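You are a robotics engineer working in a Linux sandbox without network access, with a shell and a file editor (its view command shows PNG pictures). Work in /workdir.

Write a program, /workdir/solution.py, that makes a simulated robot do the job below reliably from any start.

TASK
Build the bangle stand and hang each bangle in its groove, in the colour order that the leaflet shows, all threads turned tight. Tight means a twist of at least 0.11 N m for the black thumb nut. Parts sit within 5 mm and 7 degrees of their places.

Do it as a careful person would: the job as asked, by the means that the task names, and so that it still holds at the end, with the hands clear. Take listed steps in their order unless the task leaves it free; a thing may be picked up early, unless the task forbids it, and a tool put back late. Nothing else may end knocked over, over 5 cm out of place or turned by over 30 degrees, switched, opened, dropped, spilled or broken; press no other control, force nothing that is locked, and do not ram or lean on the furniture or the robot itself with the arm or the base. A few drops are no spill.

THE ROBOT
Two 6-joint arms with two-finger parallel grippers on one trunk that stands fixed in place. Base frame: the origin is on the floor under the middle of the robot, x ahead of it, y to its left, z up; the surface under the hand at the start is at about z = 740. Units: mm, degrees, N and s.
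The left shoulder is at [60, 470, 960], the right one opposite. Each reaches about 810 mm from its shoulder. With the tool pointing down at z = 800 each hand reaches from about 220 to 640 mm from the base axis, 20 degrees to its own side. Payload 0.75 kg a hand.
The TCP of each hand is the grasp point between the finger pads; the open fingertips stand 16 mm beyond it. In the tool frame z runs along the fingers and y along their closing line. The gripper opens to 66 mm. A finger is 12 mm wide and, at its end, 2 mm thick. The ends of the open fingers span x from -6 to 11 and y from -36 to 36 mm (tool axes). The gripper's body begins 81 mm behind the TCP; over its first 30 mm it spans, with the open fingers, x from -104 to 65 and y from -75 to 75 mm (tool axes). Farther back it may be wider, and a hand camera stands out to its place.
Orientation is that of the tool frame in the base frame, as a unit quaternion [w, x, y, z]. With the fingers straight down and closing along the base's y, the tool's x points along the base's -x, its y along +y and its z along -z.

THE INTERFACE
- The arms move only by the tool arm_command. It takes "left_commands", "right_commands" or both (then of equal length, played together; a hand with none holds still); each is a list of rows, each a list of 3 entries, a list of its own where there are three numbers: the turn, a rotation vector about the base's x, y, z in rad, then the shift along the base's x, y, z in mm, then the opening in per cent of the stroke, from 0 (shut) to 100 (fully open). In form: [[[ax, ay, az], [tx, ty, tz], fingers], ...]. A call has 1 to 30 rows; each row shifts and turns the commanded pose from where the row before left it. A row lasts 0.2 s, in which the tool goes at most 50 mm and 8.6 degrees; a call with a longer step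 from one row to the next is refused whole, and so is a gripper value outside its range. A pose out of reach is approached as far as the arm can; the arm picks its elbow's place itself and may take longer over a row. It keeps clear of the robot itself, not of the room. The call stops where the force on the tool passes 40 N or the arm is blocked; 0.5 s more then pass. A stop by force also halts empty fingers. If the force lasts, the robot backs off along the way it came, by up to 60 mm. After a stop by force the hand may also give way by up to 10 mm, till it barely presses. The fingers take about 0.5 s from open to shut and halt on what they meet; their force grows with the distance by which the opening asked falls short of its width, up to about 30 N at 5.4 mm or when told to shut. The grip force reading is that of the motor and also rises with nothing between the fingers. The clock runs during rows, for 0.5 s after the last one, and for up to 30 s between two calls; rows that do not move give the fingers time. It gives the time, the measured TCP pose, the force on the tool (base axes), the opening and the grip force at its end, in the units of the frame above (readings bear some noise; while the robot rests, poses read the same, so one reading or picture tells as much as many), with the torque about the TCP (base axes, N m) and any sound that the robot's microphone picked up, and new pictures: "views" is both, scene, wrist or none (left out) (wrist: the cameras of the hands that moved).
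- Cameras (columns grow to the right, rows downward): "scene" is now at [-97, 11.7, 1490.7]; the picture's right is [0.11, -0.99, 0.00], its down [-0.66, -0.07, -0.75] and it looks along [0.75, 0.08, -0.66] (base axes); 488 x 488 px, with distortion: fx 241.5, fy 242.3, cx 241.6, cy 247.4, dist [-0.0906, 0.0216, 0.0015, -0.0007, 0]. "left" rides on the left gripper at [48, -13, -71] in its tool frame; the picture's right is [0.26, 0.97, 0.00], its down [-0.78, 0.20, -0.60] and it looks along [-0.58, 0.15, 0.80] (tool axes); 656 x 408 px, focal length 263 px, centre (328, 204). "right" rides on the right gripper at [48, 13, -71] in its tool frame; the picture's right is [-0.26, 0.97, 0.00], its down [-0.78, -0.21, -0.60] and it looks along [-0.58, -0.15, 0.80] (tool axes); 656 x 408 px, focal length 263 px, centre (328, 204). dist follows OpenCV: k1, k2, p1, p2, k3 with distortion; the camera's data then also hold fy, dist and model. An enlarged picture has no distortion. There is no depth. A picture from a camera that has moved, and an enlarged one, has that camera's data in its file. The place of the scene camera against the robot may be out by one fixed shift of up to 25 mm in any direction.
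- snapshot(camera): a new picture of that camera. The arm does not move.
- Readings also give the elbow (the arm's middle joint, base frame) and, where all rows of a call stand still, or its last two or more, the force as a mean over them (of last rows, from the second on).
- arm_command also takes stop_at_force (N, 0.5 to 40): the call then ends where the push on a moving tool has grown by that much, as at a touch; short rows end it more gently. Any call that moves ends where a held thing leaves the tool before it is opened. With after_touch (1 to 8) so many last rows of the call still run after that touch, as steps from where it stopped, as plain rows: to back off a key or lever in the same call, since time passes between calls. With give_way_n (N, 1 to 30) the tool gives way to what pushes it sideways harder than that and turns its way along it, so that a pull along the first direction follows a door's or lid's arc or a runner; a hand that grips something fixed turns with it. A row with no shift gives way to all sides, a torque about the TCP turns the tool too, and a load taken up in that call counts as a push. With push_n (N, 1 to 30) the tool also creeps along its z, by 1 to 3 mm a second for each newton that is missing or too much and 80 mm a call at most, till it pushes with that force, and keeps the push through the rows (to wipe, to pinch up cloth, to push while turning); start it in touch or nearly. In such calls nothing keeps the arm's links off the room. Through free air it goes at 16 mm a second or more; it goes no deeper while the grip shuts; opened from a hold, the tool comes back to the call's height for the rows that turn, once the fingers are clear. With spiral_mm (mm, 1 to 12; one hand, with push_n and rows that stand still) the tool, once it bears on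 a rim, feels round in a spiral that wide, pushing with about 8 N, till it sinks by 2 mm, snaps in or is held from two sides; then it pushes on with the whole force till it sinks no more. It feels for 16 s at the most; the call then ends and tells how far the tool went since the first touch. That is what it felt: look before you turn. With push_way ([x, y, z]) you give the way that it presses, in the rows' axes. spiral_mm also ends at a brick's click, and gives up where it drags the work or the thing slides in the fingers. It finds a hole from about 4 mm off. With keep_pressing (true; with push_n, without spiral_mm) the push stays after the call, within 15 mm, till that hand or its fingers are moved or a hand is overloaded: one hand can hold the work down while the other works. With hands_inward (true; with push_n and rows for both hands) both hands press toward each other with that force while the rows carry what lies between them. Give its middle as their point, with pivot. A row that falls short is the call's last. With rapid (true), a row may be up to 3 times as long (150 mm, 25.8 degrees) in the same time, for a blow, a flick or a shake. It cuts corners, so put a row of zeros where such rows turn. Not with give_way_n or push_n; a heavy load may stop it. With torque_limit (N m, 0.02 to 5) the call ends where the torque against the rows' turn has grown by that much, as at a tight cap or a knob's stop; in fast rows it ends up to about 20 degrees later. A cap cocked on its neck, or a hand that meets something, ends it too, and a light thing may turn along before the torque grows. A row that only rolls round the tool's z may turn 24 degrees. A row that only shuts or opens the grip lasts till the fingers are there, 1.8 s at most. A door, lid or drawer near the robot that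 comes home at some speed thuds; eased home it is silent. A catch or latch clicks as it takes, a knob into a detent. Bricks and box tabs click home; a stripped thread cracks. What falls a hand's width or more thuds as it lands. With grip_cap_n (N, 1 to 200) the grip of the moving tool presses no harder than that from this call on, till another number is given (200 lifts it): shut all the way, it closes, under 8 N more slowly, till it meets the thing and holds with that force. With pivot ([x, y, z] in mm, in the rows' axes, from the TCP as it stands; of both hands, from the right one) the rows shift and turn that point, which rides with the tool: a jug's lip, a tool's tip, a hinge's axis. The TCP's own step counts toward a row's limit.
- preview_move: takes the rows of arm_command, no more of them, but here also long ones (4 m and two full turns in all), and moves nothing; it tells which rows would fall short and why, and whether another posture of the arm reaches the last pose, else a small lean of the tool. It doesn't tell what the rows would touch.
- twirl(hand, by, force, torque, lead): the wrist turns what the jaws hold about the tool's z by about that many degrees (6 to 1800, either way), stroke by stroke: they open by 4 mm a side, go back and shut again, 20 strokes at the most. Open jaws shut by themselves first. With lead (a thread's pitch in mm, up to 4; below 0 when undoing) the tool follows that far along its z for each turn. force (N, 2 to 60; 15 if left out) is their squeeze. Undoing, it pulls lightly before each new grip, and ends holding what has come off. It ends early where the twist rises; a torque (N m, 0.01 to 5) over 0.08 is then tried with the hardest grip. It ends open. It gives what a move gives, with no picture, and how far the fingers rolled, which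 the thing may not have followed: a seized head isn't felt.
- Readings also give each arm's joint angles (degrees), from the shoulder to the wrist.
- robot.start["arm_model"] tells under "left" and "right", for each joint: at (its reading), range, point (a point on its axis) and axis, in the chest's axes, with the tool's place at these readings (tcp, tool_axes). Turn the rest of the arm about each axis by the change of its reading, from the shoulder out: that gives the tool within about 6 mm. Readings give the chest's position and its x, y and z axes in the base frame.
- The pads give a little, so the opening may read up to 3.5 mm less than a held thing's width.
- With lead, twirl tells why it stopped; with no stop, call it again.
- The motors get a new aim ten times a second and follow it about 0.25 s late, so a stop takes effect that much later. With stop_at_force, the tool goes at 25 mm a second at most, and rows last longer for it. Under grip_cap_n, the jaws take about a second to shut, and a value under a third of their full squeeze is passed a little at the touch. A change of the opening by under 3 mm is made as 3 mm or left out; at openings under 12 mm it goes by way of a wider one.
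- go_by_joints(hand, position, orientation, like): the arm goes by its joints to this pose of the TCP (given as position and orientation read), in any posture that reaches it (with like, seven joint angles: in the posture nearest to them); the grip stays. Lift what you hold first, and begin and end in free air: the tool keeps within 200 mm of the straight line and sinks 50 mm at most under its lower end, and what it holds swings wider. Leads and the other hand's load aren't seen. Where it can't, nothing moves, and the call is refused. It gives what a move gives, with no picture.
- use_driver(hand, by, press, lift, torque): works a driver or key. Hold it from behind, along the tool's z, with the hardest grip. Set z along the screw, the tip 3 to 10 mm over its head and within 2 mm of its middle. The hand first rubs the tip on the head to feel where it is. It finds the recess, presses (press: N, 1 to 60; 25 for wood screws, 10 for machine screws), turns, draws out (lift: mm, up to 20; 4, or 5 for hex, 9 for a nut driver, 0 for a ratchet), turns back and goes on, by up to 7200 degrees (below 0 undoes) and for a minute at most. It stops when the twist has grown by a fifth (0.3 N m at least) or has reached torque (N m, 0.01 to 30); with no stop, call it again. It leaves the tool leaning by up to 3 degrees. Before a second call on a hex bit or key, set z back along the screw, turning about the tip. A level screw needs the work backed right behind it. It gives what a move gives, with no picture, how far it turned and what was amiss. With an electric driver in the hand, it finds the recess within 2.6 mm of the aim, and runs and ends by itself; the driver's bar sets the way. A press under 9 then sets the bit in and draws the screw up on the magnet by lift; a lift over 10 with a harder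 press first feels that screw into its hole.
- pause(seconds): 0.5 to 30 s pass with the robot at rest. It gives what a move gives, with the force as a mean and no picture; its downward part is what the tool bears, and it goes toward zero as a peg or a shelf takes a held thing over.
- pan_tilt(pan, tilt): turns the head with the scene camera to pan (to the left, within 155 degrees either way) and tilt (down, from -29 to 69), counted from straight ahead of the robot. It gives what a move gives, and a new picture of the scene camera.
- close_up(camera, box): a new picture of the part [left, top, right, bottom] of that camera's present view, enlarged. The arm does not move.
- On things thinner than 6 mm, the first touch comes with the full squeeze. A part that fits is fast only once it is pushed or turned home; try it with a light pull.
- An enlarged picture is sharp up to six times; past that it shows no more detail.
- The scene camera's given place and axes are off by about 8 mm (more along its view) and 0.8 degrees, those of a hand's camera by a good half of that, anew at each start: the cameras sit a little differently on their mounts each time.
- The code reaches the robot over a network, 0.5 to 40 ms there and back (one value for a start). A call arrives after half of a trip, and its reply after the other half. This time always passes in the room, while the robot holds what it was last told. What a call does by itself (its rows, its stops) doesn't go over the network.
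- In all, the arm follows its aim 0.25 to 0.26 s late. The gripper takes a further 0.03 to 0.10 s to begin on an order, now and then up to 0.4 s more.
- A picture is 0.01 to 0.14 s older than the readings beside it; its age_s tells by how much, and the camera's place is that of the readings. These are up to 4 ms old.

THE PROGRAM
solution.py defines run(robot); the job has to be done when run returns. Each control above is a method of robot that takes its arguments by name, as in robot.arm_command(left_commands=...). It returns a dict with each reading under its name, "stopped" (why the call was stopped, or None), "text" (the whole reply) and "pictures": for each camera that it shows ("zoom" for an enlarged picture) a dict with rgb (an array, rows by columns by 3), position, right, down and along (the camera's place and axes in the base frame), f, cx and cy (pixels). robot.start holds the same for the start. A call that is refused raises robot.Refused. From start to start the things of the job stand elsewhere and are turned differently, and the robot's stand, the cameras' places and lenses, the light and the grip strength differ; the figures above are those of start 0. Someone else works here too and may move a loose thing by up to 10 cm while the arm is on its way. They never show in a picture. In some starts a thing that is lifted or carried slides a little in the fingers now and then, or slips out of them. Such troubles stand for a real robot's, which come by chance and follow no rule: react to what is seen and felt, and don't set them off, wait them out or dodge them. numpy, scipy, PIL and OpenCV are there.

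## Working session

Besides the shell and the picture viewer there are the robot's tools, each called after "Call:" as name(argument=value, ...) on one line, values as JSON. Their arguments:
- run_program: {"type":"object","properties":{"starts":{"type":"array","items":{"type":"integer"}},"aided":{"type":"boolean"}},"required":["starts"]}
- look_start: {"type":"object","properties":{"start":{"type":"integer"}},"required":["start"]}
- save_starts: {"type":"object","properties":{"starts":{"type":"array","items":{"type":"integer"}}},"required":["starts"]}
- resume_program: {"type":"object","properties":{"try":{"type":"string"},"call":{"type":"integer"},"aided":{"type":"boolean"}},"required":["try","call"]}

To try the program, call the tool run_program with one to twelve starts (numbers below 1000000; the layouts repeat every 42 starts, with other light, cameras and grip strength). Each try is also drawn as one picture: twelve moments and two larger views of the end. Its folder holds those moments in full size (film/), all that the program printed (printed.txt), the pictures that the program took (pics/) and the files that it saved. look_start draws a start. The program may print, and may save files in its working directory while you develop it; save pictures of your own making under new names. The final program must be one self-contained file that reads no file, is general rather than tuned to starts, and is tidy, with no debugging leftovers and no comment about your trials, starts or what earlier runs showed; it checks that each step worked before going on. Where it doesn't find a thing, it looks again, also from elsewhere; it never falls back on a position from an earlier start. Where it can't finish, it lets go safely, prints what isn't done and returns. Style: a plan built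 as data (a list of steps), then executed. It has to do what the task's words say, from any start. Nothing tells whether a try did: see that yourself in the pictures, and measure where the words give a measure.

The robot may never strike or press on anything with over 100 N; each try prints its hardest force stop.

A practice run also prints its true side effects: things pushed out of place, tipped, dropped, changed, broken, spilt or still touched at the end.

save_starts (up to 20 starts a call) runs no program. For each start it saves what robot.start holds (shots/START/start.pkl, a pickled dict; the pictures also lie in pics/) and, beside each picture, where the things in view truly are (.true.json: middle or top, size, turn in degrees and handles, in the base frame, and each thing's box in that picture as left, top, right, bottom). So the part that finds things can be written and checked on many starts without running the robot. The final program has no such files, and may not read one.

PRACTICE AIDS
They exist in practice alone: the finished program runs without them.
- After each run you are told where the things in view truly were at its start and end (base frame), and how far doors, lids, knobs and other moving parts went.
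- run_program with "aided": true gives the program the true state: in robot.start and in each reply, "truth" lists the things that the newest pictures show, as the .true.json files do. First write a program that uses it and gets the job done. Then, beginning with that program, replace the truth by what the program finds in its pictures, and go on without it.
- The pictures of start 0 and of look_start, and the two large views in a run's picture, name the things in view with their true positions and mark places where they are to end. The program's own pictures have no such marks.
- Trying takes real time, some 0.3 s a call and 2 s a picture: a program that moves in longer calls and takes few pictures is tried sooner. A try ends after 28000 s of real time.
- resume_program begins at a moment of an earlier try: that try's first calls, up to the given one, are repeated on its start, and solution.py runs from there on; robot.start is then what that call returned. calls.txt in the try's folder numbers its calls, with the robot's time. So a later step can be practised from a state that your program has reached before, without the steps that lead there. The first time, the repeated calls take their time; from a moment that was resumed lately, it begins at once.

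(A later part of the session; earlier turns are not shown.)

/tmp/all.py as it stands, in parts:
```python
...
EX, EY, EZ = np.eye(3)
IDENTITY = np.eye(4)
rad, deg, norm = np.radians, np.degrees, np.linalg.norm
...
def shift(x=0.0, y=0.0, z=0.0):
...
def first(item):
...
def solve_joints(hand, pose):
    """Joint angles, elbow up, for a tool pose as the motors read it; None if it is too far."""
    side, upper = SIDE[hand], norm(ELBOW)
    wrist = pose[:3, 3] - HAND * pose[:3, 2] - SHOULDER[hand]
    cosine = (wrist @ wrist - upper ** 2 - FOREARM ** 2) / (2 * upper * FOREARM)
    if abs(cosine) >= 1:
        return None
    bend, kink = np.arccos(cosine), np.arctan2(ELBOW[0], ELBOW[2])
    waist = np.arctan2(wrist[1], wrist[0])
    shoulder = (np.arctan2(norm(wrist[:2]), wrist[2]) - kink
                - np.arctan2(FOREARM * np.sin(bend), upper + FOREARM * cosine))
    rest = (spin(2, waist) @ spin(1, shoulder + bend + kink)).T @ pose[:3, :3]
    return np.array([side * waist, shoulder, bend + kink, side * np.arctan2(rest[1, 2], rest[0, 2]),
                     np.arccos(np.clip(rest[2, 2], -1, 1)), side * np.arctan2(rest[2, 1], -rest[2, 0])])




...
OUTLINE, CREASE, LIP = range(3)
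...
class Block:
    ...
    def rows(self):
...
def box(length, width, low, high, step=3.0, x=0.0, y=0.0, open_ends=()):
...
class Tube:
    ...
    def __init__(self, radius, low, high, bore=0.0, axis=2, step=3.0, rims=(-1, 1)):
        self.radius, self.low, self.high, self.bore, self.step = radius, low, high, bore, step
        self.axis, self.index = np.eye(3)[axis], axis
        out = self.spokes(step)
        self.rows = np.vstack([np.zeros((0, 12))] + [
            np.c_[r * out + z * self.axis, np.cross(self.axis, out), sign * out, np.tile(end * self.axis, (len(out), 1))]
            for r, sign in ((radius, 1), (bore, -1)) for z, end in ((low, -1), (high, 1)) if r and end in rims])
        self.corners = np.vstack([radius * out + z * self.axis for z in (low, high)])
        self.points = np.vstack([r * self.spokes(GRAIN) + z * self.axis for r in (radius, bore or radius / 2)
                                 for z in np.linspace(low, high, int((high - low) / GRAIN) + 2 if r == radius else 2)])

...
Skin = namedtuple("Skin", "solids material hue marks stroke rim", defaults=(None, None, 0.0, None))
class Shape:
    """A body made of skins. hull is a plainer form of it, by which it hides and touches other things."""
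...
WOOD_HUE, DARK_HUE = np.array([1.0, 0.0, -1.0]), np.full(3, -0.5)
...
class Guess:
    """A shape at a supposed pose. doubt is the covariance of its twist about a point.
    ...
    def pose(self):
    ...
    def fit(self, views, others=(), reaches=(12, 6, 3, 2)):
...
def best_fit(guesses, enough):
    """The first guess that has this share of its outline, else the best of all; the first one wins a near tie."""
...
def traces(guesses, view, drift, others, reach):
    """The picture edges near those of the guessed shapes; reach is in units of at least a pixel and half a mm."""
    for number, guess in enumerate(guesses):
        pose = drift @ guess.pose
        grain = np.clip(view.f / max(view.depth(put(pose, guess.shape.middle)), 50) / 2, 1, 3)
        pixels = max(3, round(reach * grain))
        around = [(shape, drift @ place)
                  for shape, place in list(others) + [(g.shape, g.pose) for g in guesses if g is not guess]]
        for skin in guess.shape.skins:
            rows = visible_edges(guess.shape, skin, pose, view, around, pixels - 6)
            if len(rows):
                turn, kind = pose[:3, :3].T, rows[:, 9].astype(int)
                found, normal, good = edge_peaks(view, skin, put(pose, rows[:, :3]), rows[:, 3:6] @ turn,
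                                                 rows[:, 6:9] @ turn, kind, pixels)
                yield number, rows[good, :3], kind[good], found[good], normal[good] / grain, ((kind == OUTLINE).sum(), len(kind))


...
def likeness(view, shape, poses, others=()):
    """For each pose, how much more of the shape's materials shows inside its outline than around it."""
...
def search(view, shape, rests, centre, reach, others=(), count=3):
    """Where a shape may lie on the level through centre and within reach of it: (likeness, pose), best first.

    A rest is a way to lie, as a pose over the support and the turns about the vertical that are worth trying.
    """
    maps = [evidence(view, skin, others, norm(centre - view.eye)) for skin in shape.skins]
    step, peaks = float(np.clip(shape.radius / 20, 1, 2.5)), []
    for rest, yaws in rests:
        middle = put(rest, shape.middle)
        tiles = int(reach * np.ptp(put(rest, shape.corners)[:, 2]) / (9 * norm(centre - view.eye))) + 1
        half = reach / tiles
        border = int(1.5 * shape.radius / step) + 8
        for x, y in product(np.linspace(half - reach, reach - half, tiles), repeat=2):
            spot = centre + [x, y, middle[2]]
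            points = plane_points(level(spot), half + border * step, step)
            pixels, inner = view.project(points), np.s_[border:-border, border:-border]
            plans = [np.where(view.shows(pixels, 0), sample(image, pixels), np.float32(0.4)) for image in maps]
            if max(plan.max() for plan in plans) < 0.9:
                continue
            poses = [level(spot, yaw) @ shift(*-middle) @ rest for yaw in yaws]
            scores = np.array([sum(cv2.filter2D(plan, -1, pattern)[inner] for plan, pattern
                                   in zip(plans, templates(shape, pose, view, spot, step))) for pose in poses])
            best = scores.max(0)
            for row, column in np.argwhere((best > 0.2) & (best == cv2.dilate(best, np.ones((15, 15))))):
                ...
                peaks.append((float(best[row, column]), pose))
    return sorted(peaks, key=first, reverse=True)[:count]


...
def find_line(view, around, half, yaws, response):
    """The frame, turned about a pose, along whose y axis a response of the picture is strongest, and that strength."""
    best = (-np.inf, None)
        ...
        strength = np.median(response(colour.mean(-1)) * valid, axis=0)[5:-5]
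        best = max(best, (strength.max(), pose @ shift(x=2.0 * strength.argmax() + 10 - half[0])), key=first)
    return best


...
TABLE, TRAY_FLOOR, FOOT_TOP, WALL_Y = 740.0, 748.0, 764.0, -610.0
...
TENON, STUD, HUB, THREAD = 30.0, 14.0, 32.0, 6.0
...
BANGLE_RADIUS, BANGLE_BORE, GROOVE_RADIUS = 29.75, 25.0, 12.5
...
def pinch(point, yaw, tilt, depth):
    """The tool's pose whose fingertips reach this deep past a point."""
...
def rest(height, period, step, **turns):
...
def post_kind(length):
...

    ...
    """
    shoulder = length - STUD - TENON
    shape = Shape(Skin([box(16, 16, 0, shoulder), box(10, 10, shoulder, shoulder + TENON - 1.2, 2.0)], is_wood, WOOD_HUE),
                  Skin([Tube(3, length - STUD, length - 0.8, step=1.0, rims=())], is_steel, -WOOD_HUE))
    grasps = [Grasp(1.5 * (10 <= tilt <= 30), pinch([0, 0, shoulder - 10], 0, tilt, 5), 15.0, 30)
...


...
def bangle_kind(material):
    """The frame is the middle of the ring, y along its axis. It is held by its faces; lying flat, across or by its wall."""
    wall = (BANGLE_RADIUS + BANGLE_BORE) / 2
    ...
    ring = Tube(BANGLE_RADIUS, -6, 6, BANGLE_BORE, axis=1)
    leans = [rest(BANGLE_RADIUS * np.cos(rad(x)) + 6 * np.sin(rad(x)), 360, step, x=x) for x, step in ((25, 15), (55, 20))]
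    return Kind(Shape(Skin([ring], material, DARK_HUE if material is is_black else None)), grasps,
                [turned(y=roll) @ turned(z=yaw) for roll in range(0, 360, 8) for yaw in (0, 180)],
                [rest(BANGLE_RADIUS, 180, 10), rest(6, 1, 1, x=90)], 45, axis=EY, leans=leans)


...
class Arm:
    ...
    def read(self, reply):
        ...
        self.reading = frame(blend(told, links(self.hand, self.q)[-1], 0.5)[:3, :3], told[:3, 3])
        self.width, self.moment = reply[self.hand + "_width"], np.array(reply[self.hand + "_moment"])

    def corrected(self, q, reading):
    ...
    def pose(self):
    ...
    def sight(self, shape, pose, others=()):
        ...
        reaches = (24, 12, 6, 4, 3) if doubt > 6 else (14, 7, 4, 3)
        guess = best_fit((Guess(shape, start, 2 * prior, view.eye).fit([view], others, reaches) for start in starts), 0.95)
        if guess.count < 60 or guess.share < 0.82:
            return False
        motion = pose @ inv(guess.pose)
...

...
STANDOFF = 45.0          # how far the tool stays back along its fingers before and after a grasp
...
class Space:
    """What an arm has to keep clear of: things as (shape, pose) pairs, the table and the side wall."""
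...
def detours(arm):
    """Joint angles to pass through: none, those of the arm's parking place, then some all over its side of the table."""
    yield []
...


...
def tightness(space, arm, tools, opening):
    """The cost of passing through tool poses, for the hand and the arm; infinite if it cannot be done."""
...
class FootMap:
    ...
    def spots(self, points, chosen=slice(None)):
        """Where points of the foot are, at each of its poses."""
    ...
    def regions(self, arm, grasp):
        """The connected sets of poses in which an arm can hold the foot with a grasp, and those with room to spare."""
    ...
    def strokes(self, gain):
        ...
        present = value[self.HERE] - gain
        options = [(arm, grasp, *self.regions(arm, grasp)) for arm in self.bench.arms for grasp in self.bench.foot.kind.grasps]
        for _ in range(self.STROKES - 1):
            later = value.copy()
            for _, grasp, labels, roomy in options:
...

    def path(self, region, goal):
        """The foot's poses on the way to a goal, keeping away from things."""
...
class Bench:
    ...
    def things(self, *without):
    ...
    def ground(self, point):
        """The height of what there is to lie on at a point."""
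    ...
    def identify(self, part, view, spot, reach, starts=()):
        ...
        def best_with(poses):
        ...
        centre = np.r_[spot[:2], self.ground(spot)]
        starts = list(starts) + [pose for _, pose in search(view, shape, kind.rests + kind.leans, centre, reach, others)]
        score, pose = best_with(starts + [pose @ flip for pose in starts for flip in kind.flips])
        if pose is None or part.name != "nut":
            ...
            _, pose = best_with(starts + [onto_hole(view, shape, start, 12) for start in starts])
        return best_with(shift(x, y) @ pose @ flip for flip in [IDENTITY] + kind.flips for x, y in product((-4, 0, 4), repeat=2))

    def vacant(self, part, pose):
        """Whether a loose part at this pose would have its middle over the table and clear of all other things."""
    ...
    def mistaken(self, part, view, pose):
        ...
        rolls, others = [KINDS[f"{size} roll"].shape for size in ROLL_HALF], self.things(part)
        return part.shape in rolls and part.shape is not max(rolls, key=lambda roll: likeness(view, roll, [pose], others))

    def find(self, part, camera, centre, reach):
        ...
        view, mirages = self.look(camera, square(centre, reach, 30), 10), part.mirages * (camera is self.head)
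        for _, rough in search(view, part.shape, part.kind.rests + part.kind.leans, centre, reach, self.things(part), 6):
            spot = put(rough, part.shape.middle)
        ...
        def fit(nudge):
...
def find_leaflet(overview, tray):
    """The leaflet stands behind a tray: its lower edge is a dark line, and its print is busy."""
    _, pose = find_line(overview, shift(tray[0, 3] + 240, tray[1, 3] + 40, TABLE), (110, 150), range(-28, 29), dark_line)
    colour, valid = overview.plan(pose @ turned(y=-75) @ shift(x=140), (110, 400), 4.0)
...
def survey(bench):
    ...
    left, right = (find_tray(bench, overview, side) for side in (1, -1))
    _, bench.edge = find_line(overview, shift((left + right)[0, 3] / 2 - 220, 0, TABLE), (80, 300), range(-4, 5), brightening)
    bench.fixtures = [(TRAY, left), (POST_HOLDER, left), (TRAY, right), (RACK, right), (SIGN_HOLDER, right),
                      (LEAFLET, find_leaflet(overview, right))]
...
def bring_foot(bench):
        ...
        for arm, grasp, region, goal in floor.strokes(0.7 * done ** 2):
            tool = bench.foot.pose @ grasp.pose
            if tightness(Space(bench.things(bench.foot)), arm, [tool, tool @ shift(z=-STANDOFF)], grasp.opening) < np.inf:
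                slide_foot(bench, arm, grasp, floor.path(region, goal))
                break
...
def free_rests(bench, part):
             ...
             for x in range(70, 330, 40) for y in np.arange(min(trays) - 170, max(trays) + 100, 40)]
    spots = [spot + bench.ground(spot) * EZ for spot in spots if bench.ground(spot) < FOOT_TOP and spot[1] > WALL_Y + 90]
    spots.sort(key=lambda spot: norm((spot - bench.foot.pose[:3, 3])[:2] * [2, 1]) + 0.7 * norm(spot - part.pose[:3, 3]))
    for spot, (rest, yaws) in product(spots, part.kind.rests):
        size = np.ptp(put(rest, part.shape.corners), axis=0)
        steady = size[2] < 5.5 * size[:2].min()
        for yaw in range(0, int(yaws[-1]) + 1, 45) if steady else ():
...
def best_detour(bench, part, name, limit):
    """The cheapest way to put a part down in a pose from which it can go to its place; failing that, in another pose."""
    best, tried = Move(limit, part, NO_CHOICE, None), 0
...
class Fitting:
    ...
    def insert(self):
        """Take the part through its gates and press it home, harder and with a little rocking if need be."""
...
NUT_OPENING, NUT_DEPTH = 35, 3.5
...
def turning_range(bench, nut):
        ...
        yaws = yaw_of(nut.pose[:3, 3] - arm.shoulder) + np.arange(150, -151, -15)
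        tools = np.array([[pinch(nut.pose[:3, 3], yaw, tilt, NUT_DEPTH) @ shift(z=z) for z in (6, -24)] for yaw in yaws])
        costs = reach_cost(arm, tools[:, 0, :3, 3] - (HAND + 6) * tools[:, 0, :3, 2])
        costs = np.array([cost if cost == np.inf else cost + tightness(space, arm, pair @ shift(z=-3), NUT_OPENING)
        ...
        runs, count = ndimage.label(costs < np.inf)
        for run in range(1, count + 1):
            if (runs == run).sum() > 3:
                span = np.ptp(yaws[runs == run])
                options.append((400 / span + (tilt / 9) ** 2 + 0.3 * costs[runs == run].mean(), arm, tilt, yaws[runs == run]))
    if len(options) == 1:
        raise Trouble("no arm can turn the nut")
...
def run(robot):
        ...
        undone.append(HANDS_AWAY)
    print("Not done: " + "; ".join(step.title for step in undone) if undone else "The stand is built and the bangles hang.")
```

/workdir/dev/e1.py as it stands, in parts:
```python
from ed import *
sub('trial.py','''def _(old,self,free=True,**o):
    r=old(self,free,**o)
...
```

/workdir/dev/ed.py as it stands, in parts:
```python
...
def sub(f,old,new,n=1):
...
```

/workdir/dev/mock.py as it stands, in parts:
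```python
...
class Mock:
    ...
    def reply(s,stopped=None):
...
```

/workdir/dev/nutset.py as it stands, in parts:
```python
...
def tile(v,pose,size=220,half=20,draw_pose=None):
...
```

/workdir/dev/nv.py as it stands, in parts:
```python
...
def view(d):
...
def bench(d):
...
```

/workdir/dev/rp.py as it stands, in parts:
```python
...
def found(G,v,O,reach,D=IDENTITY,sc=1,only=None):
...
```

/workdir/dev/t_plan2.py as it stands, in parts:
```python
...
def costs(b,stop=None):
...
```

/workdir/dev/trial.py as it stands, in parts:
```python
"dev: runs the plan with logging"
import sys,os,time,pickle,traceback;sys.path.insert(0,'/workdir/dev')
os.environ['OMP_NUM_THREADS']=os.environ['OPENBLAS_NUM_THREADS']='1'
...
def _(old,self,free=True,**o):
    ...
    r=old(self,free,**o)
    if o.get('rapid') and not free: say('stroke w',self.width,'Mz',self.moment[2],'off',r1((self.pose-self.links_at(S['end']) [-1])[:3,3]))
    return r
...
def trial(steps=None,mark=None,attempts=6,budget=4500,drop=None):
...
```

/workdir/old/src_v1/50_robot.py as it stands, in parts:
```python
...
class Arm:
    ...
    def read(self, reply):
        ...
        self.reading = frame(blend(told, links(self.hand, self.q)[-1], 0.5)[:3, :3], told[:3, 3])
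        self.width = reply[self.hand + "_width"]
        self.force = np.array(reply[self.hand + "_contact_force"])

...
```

```bash
cd /workdir/dev; cat > /tmp/e3.py <<'EOF'
import sys;sys.path.insert(0,'/workdir/dev')
from ed import *
sub('25','''            np.c_[r * out + z * self.axis, np.cross(self.axis, out), sign * out, np.tile(end * self.axis, (len(out), 1))]
''','''            np.c_[r * out + z * self.axis, np.cross(self.axis, out), sign * out, end * self.axis + 0 * out]
''')
sub('30','''                yield number, rows[good, :3], kind[good], found[good], normal[good] / grain, ((kind == OUTLINE).sum(), len(kind))
''','''                totals = (kind == OUTLINE).sum(), len(kind)
                yield number, rows[good, :3], kind[good], found[good], normal[good] / grain, totals
''')
sub('40','''    shape = Shape(Skin([box(16, 16, 0, shoulder), box(10, 10, shoulder, shoulder + TENON - 1.2, 2.0)], is_wood, WOOD_HUE),
''','''    wood = [box(16, 16, 0, shoulder), box(10, 10, shoulder, shoulder + TENON - 1.2, 2.0)]
    shape = Shape(Skin(wood, is_wood, WOOD_HUE),
''')
sub('40','''"""The frame is the middle of the ring, y along its axis. It is held by its faces; lying flat, across or by its wall."""''',
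 '''"""The frame is the ring's middle, y along its axis. It is held by its faces; if flat, across or by its wall."""''')
sub('40','''    leans = [rest(BANGLE_RADIUS * np.cos(rad(x)) + 6 * np.sin(rad(x)), 360, step, x=x) for x, step in ((25, 15), (55, 20))]
''','''    leans = [rest(BANGLE_RADIUS * np.cos(rad(x)) + 6 * np.sin(rad(x)), 360, step, x=x)
             for x, step in ((25, 15), (55, 20))]
''')
sub('50','''        guess = best_fit((Guess(shape, start, 2 * prior, view.eye).fit([view], others, reaches) for start in starts), 0.95)
''','''        guess = best_fit((Guess(shape, start, 2 * prior, view.eye).fit([view], others, reaches)
                          for start in starts), 0.95)
''')
sub('50','''        self.width, self.moment = reply[self.hand + "_width"], np.array(reply[self.hand + "_moment"])
''','''        self.width = reply[self.hand + "_width"]
''')
sub('trial.py',"""'Mz',self.moment[2],""","")
sub('55','''"""Joint angles to pass through: none, those of the arm's parking place, then some all over its side of the table."""''','''"""Joint angles to pass through: none, those of the arm's parking place, then some all over its side."""''')
sub('57','''        options = [(arm, grasp, *self.regions(arm, grasp)) for arm in self.bench.arms for grasp in self.bench.foot.kind.grasps]
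''','''        options = [(arm, grasp, *self.regions(arm, grasp))
                   for arm, grasp in product(self.bench.arms, self.bench.foot.kind.grasps)]
''')
sub('60','''        starts = list(starts) + [pose for _, pose in search(view, shape, kind.rests + kind.leans, centre, reach, others)]
''','''        starts = [*starts, *search(view, shape, kind.rests + kind.leans, centre, reach, others)]
''')
sub('60','''        return best_with(shift(x, y) @ pose @ flip for flip in [IDENTITY] + kind.flips for x, y in product((-4, 0, 4), repeat=2))
''','''        return best_with(shift(x, y) @ pose @ flip
                         for flip in [IDENTITY] + kind.flips for x, y in product((-4, 0, 4), repeat=2))
''')
sub('60','''        return part.shape in rolls and part.shape is not max(rolls, key=lambda roll: likeness(view, roll, [pose], others))
''','''        return part.shape in rolls and part.shape is not max(rolls, key=lambda r: likeness(view, r, [pose], others))
''')
sub('60','''        for _, rough in search(''','''        for rough in search(''')
sub('30','''within reach of it: (likeness, pose), best first.''','''within reach of it: its poses, likest first.''')
sub('30','''    return sorted(peaks, key=first, reverse=True)[:count]''','''    return [pose for _, pose in sorted(peaks, key=first, reverse=True)[:count]]''')
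sub('30','''    """The frame, turned about a pose, along whose y axis a response of the picture is strongest, and that strength."""''','''    """The frame, turned about a pose, along whose y axis a response of the picture is strongest."""''')
sub('30','''pose @ shift(x=2.0 * strength.argmax() + 10 - half[0])), key=first)
    return best
''','''pose @ shift(x=2.0 * strength.argmax() + 10 - half[0])), key=first)
    return best[1]
''')
sub('70','''    _, pose = find_line(overview, shift(tray''','''    pose = find_line(overview, shift(tray''')
sub('70','''    _, bench.edge = find_line(overview, shift((left + right)[0, 3] / 2 - 220, 0, TABLE), (80, 300), range(-4, 5), brightening)
''','''    before_trays = shift((left + right)[0, 3] / 2 - 220, 0, TABLE)
    bench.edge = find_line(overview, before_trays, (80, 300), range(-4, 5), brightening)
''')
sub('70','''            tool = bench.foot.pose @ grasp.pose
            if tightness(Space(bench.things(bench.foot)), arm, [tool, tool @ shift(z=-STANDOFF)], grasp.opening) < np.inf:
''','''            tools = [bench.foot.pose @ grasp.pose @ shift(z=-back) for back in (0, STANDOFF)]
            if tightness(Space(bench.things(bench.foot)), arm, tools, grasp.opening) < np.inf:
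''')
sub('70','''    spots = [spot + bench.ground(spot) * EZ for spot in spots if bench.ground(spot) < FOOT_TOP and spot[1] > WALL_Y + 90]
    spots.sort(key=lambda spot: norm((spot - bench.foot.pose[:3, 3])[:2] * [2, 1]) + 0.7 * norm(spot - part.pose[:3, 3]))
''','''    spots = [spot + bench.ground(spot) * EZ for spot in spots
             if bench.ground(spot) < FOOT_TOP and spot[1] > WALL_Y + 90]
    stand, source = bench.foot.pose[:3, 3], part.pose[:3, 3]
    spots.sort(key=lambda spot: norm((spot - stand)[:2] * [2, 1]) + 0.7 * norm(spot - source))
''')
sub('70','''"""The cheapest way to put a part down in a pose from which it can go to its place; failing that, in another pose."""''','''"""The cheapest way to put a part down so that it can go on to its place; failing that, in another pose."""''')
sub('70','''        tools = np.array([[pinch(nut.pose[:3, 3], yaw, tilt, NUT_DEPTH) @ shift(z=z) for z in (6, -24)] for yaw in yaws])
''','''        tools = np.array([[pinch(nut.pose[:3, 3], yaw, tilt, NUT_DEPTH + more) for more in (6, -24)] for yaw in yaws])
''')
sub('70','''        for run in range(1, count + 1):
            if (runs == run).sum() > 3:
                span = np.ptp(yaws[runs == run])
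                options.append((400 / span + (tilt / 9) ** 2 + 0.3 * costs[runs == run].mean(), arm, tilt, yaws[runs == run]))
''','''        for free in (runs == number for number in range(1, count + 1)):
            if free.sum() > 3:
                cost = 400 / np.ptp(yaws[free]) + (tilt / 9) ** 2 + 0.3 * costs[free].mean()
                options.append((cost, arm, tilt, yaws[free]))
''')
sub('80','''    print("Not done: " + "; ".join(step.title for step in undone) if undone else "The stand is built and the bangles hang.")''','''    if undone:
        print("Not done: " + "; ".join(step.title for step in undone))
    else:
        print("The stand is built and the bangles hang.")''')
sub('20','''side * np.arctan2(rest[2, 1], -rest[2, 0])])

''','''side * np.arctan2(rest[2, 1], -rest[2, 0])])
''')
EOF
python /tmp/e3.py; cd ..; grep -n "search(\|find_line(" src/*.py dev/*.py | cut -c1-150; tail -c 120 src/20_kinematics.py | od -c | tail -3; cat src/*.py > /tmp/all.py; grep -n -B3 "^# ---" /tmp/all.py | cut -c1-60; awk 'length>120' /tmp/all.py; cat /tmp/mock3.txt
```

```text
src/30_vision.py:319:def search(view, shape, rests, centre, reach, others=(), count=3):
src/30_vision.py:364:def find_line(view, around, half, yaws, response):
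src/60_bench.py:235:        starts = [*starts, *search(view, shape, kind.rests + kind.leans, centre, reach, others)]
src/60_bench.py:266:        for rough in search(view, part.shape, part.kind.rests + part.kind.leans, centre, reach, self.things(part), 6):
src/70_skills.py:35:    pose = find_line(overview, shift(tray[0, 3] + 240, tray[1, 3] + 40, TABLE), (110, 150), range(-28, 29), dark_line)
src/70_skills.py:56:    bench.edge = find_line(overview, before_trays, (80, 300), range(-4, 5), brightening)
dev/e_a.py:18:        starts = list(starts) + [pose for _, pose in search(view, shape, kind.rests, centre, reach, others)]
dev/rp.py:12:        return int(re.search(r'\(call (\d+)',open(s.dir+('/log.txt' if int(s.dir.split('runs/')[1][:3])>36 else '/printed.txt')).read()).
dev/t_parts.py:15:            for like,p in search(v,sh,rests,c,reach,known):
dev/t_survey.py:20:    l,L=find_line(v,shift(P2[0,3]+240,P2[1,3]+40,TABLE),(110,150),np.arange(-12,26,1),ridge)
dev/t_white.py:14:        for sc,r in search(v,p.shape,p.kind.rests+p.kind.leans,cen,150,b.things(p),3):
dev/trial.py:93:        best.append((abs(int(re.search(r'== %d .*sim (\d+)'%(i+1),txt).group(1))-start['t']),m))
0000140   [   2   ,       1   ]   ,       -   r   e   s   t   [   2   ,
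0000160       0   ]   )   ]   )  \n  \n
0000170
12-from scipy.optimize import linear_sum_assignment
13-from scipy.spatial.transform import Rotation
14-
15:# -------------------------------------------------------
--
131-
132-def first(item):
133-    return item[0]
134:# ------------------------------------------------------
--
196-
197-
198-
199:# ------------------------------------------------------
--
397-    return np.bitwise_or.reduce([solid.mask(lambda point
398-
399-
400:# ------------------------------------------------------
--
769-    return best[1]
770-
771-
772:# ------------------------------------------------------
--
1015-    return centred, centred + (np.sign(groove) * (end +
1016-
1017-
1018:# -----------------------------------------------------
--
1328-    return min(options, key=first)[1]
1329-
1330-
1331:# -----------------------------------------------------
--
1655-        return [level([x, y, FOOT_TOP], yaw) for x, y, 
1656-
1657-
1658:# -----------------------------------------------------
--
2053-        return drift
2054-
2055-
2056:# -----------------------------------------------------
--
2214-            return
2215-
2216-
2217:# -----------------------------------------------------
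--
2655-            bench.locate_foot()
2656-
2657-
2658:# -----------------------------------------------------
```

```bash
cd /workdir; python - <<'EOF'
import glob
for i,p in enumerate(sorted(glob.glob('src/*.py'))):
    s=open(p).read().strip('\n')+'\n'
    if '57_' in p and not s.startswith('# ---'): s='# '+'-'*55+' room for the foot\n\n'+s
    open(p,'w').write(('\n\n' if i else '')+s)
EOF
cat src/*.py > /tmp/all.py; grep -n "^# ---" /tmp/all.py; sleep 120; cat /tmp/mock3.txt
```

```text
15:# ---------------------------------------------------------------- geometry
136:# -------------------------------------------------------------- kinematics
200:# ------------------------------------------------------------------ solids
401:# ------------------------------------------------------------------ vision
773:# ------------------------------------------------------------------- parts
1019:# --------------------------------------------------------- arms and cameras
1332:# ---------------------------------------------------------------- planning
1510:# ------------------------------------------------------- room for the foot
1661:# --------------------------------------------------------------- the bench
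2059:# ------------------------------------------------------------ getting ready
2220:# ---------------------------------------------------------------- assembly
2661:# ---------------------------------------------------------------- the plan
```

```bash
sleep 60; cat /tmp/mock3.txt; ps aux | grep t_mock | head -3
```

```text
agent    15794  0.0  0.0   4320  2640 ?        S    09:43   0:00 grep t_mock
```

```bash
for i in $(seq 40); do pgrep -f t_mock >/dev/null || break; sleep 8; done; cat /tmp/mock3.txt; cd /workdir; cat > solution.py <<'EOF'
import sys; sys.path.insert(0,'/workdir/dev')
from trial import trial
run=trial(budget=3600)
EOF
python -c "
for l in (12,16,25,3,2,7,14,17,29,31,40,11): print(336+l,end=' ')"; cd dev; /tmp/py -c "import trial; print('ok')"
```

```text
348 352 361 339 338 343 350 353 365 367 376 347 ok
```

```bash
ps aux | grep t_mock | head -2; which py-spy; cat /tmp/mock3.txt; grep -n "def \|^class " /workdir/dev/mock.py | cut -c1-140
```

```text
agent    15913  0.0  0.0   4320  2592 ?        S    09:49   0:00 grep t_mock
6:def colour_of(skin,name):
11:def hit(solid,o,d):
25:class Body:
26:    def __init__(s,name,pose): s.name,s.pose,s.kind,s.shape,s.on=name,pose,KINDS[name],KINDS[name].shape,None;s.turns=0.
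27:class Hand:
28:    def __init__(s,hand,rng):
34:    def tool(s,q=None): return true_links(s.hand,s.q if q is None else q,s.err)[-1]
35:    def ik(s,T):
42:class Refused(Exception): pass
43:class Mock:
45:    def __init__(s,seed,trouble=0.,verbose=False):
65:    def ground(s,p):
69:    def drop(s,b,near,r,rests):
76:    def note(s,t):
81:    def arm_bodies(s,h):
83:    def picture(s,cam,box_=None):
122:    def snapshot(s,camera): s.calls+=1;return {'pictures':{camera:s.picture(camera)}}
123:    def close_up(s,camera,box): s.calls+=1;return {'pictures':{'zoom':s.picture(camera,box)}}
124:    def reply(s,stopped=None):
130:    def sockets(s,b):
137:    def constrain(s,h):
164:    def close(s,h):
186:    def release(s,h):
204:    def arm_command(s,left_commands=None,right_commands=None,rapid=False,grip_cap_n=None,torque_limit=None):
244:    def check(s,h):
256:    def verdict(s):which: no py-spy in (/usr/local/sbin:/usr/local/bin:/usr/sbin:/usr/bin:/sbin:/bin)
```

```bash
pkill -f t_mock; cd /workdir/dev; (TR=1 /tmp/py t_mock.py 3 -v > /tmp/mock3.txt 2>&1 &); (TR=0 /tmp/py t_mock.py 4 -v > /tmp/mock4.txt 2>&1 &) ; sleep 240; tail -n 30 /tmp/mock3.txt | cut -c1-170; echo; tail -n 30 /tmp/mock4.txt | cut -c1-170
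```

```text
take the hands out of the view: 5s cpu 0.0 pics 0
find the foot: 0s cpu 0.2 pics 2
find the parts: 0s cpu 18.0 pics 18
calibrate the left arm: 23s cpu 1.7 pics 16
calibrate the right arm: 27s cpu 1.7 pics 16
set the foot where both arms reach it: 19s cpu 6.2 pics 12
   MOCK 79 [put sign] nut moved
put sign: 22s cpu 1.6 pics 17
put short post: 30s cpu 2.3 pics 17
   MOCK 141 [put middling post] middling post slid
put middling post: 30s cpu 2.8 pics 15
put tall post: 22s cpu 1.9 pics 15
put low roll: 33s cpu 3.7 pics 18
put middle roll: 36s cpu 3.6 pics 18
put top roll: 30s cpu 3.3 pics 18
   MOCK 304 [put top nut] nut slipped
Trying to put the top nut in its place: the right arm was stopped: the held thing left the tool
put top nut: 58s cpu 111.6 pics 26
turn the top nut tight: 86s cpu 2.9 pics 18

take the hands out of the view: 5s cpu 0.0 pics 0
find the foot: 0s cpu 0.2 pics 2
find the parts: 0s cpu 17.9 pics 18
calibrate the left arm: 23s cpu 1.7 pics 16
calibrate the right arm: 25s cpu 1.7 pics 16
set the foot where both arms reach it: 19s cpu 5.8 pics 11
put sign: 22s cpu 1.8 pics 17
put short post: 24s cpu 1.7 pics 17
put middling post: 22s cpu 2.1 pics 15
put tall post: 28s cpu 2.1 pics 15
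put low roll: 29s cpu 4.1 pics 18
put middle roll: 28s cpu 3.7 pics 18
put top roll: 24s cpu 3.2 pics 18
```

```bash
sleep 100; tail -n 8 /tmp/mock4.txt | cut -c1-170; pkill -f t_mock; cp -r /workdir/src /tmp/src_045
```

```text
set the foot where both arms reach it: 19s cpu 5.8 pics 11
put sign: 22s cpu 1.8 pics 17
put short post: 24s cpu 1.7 pics 17
put middling post: 22s cpu 2.1 pics 15
put tall post: 28s cpu 2.1 pics 15
put low roll: 29s cpu 4.1 pics 18
put middle roll: 28s cpu 3.7 pics 18
put top roll: 24s cpu 3.2 pics 18
```

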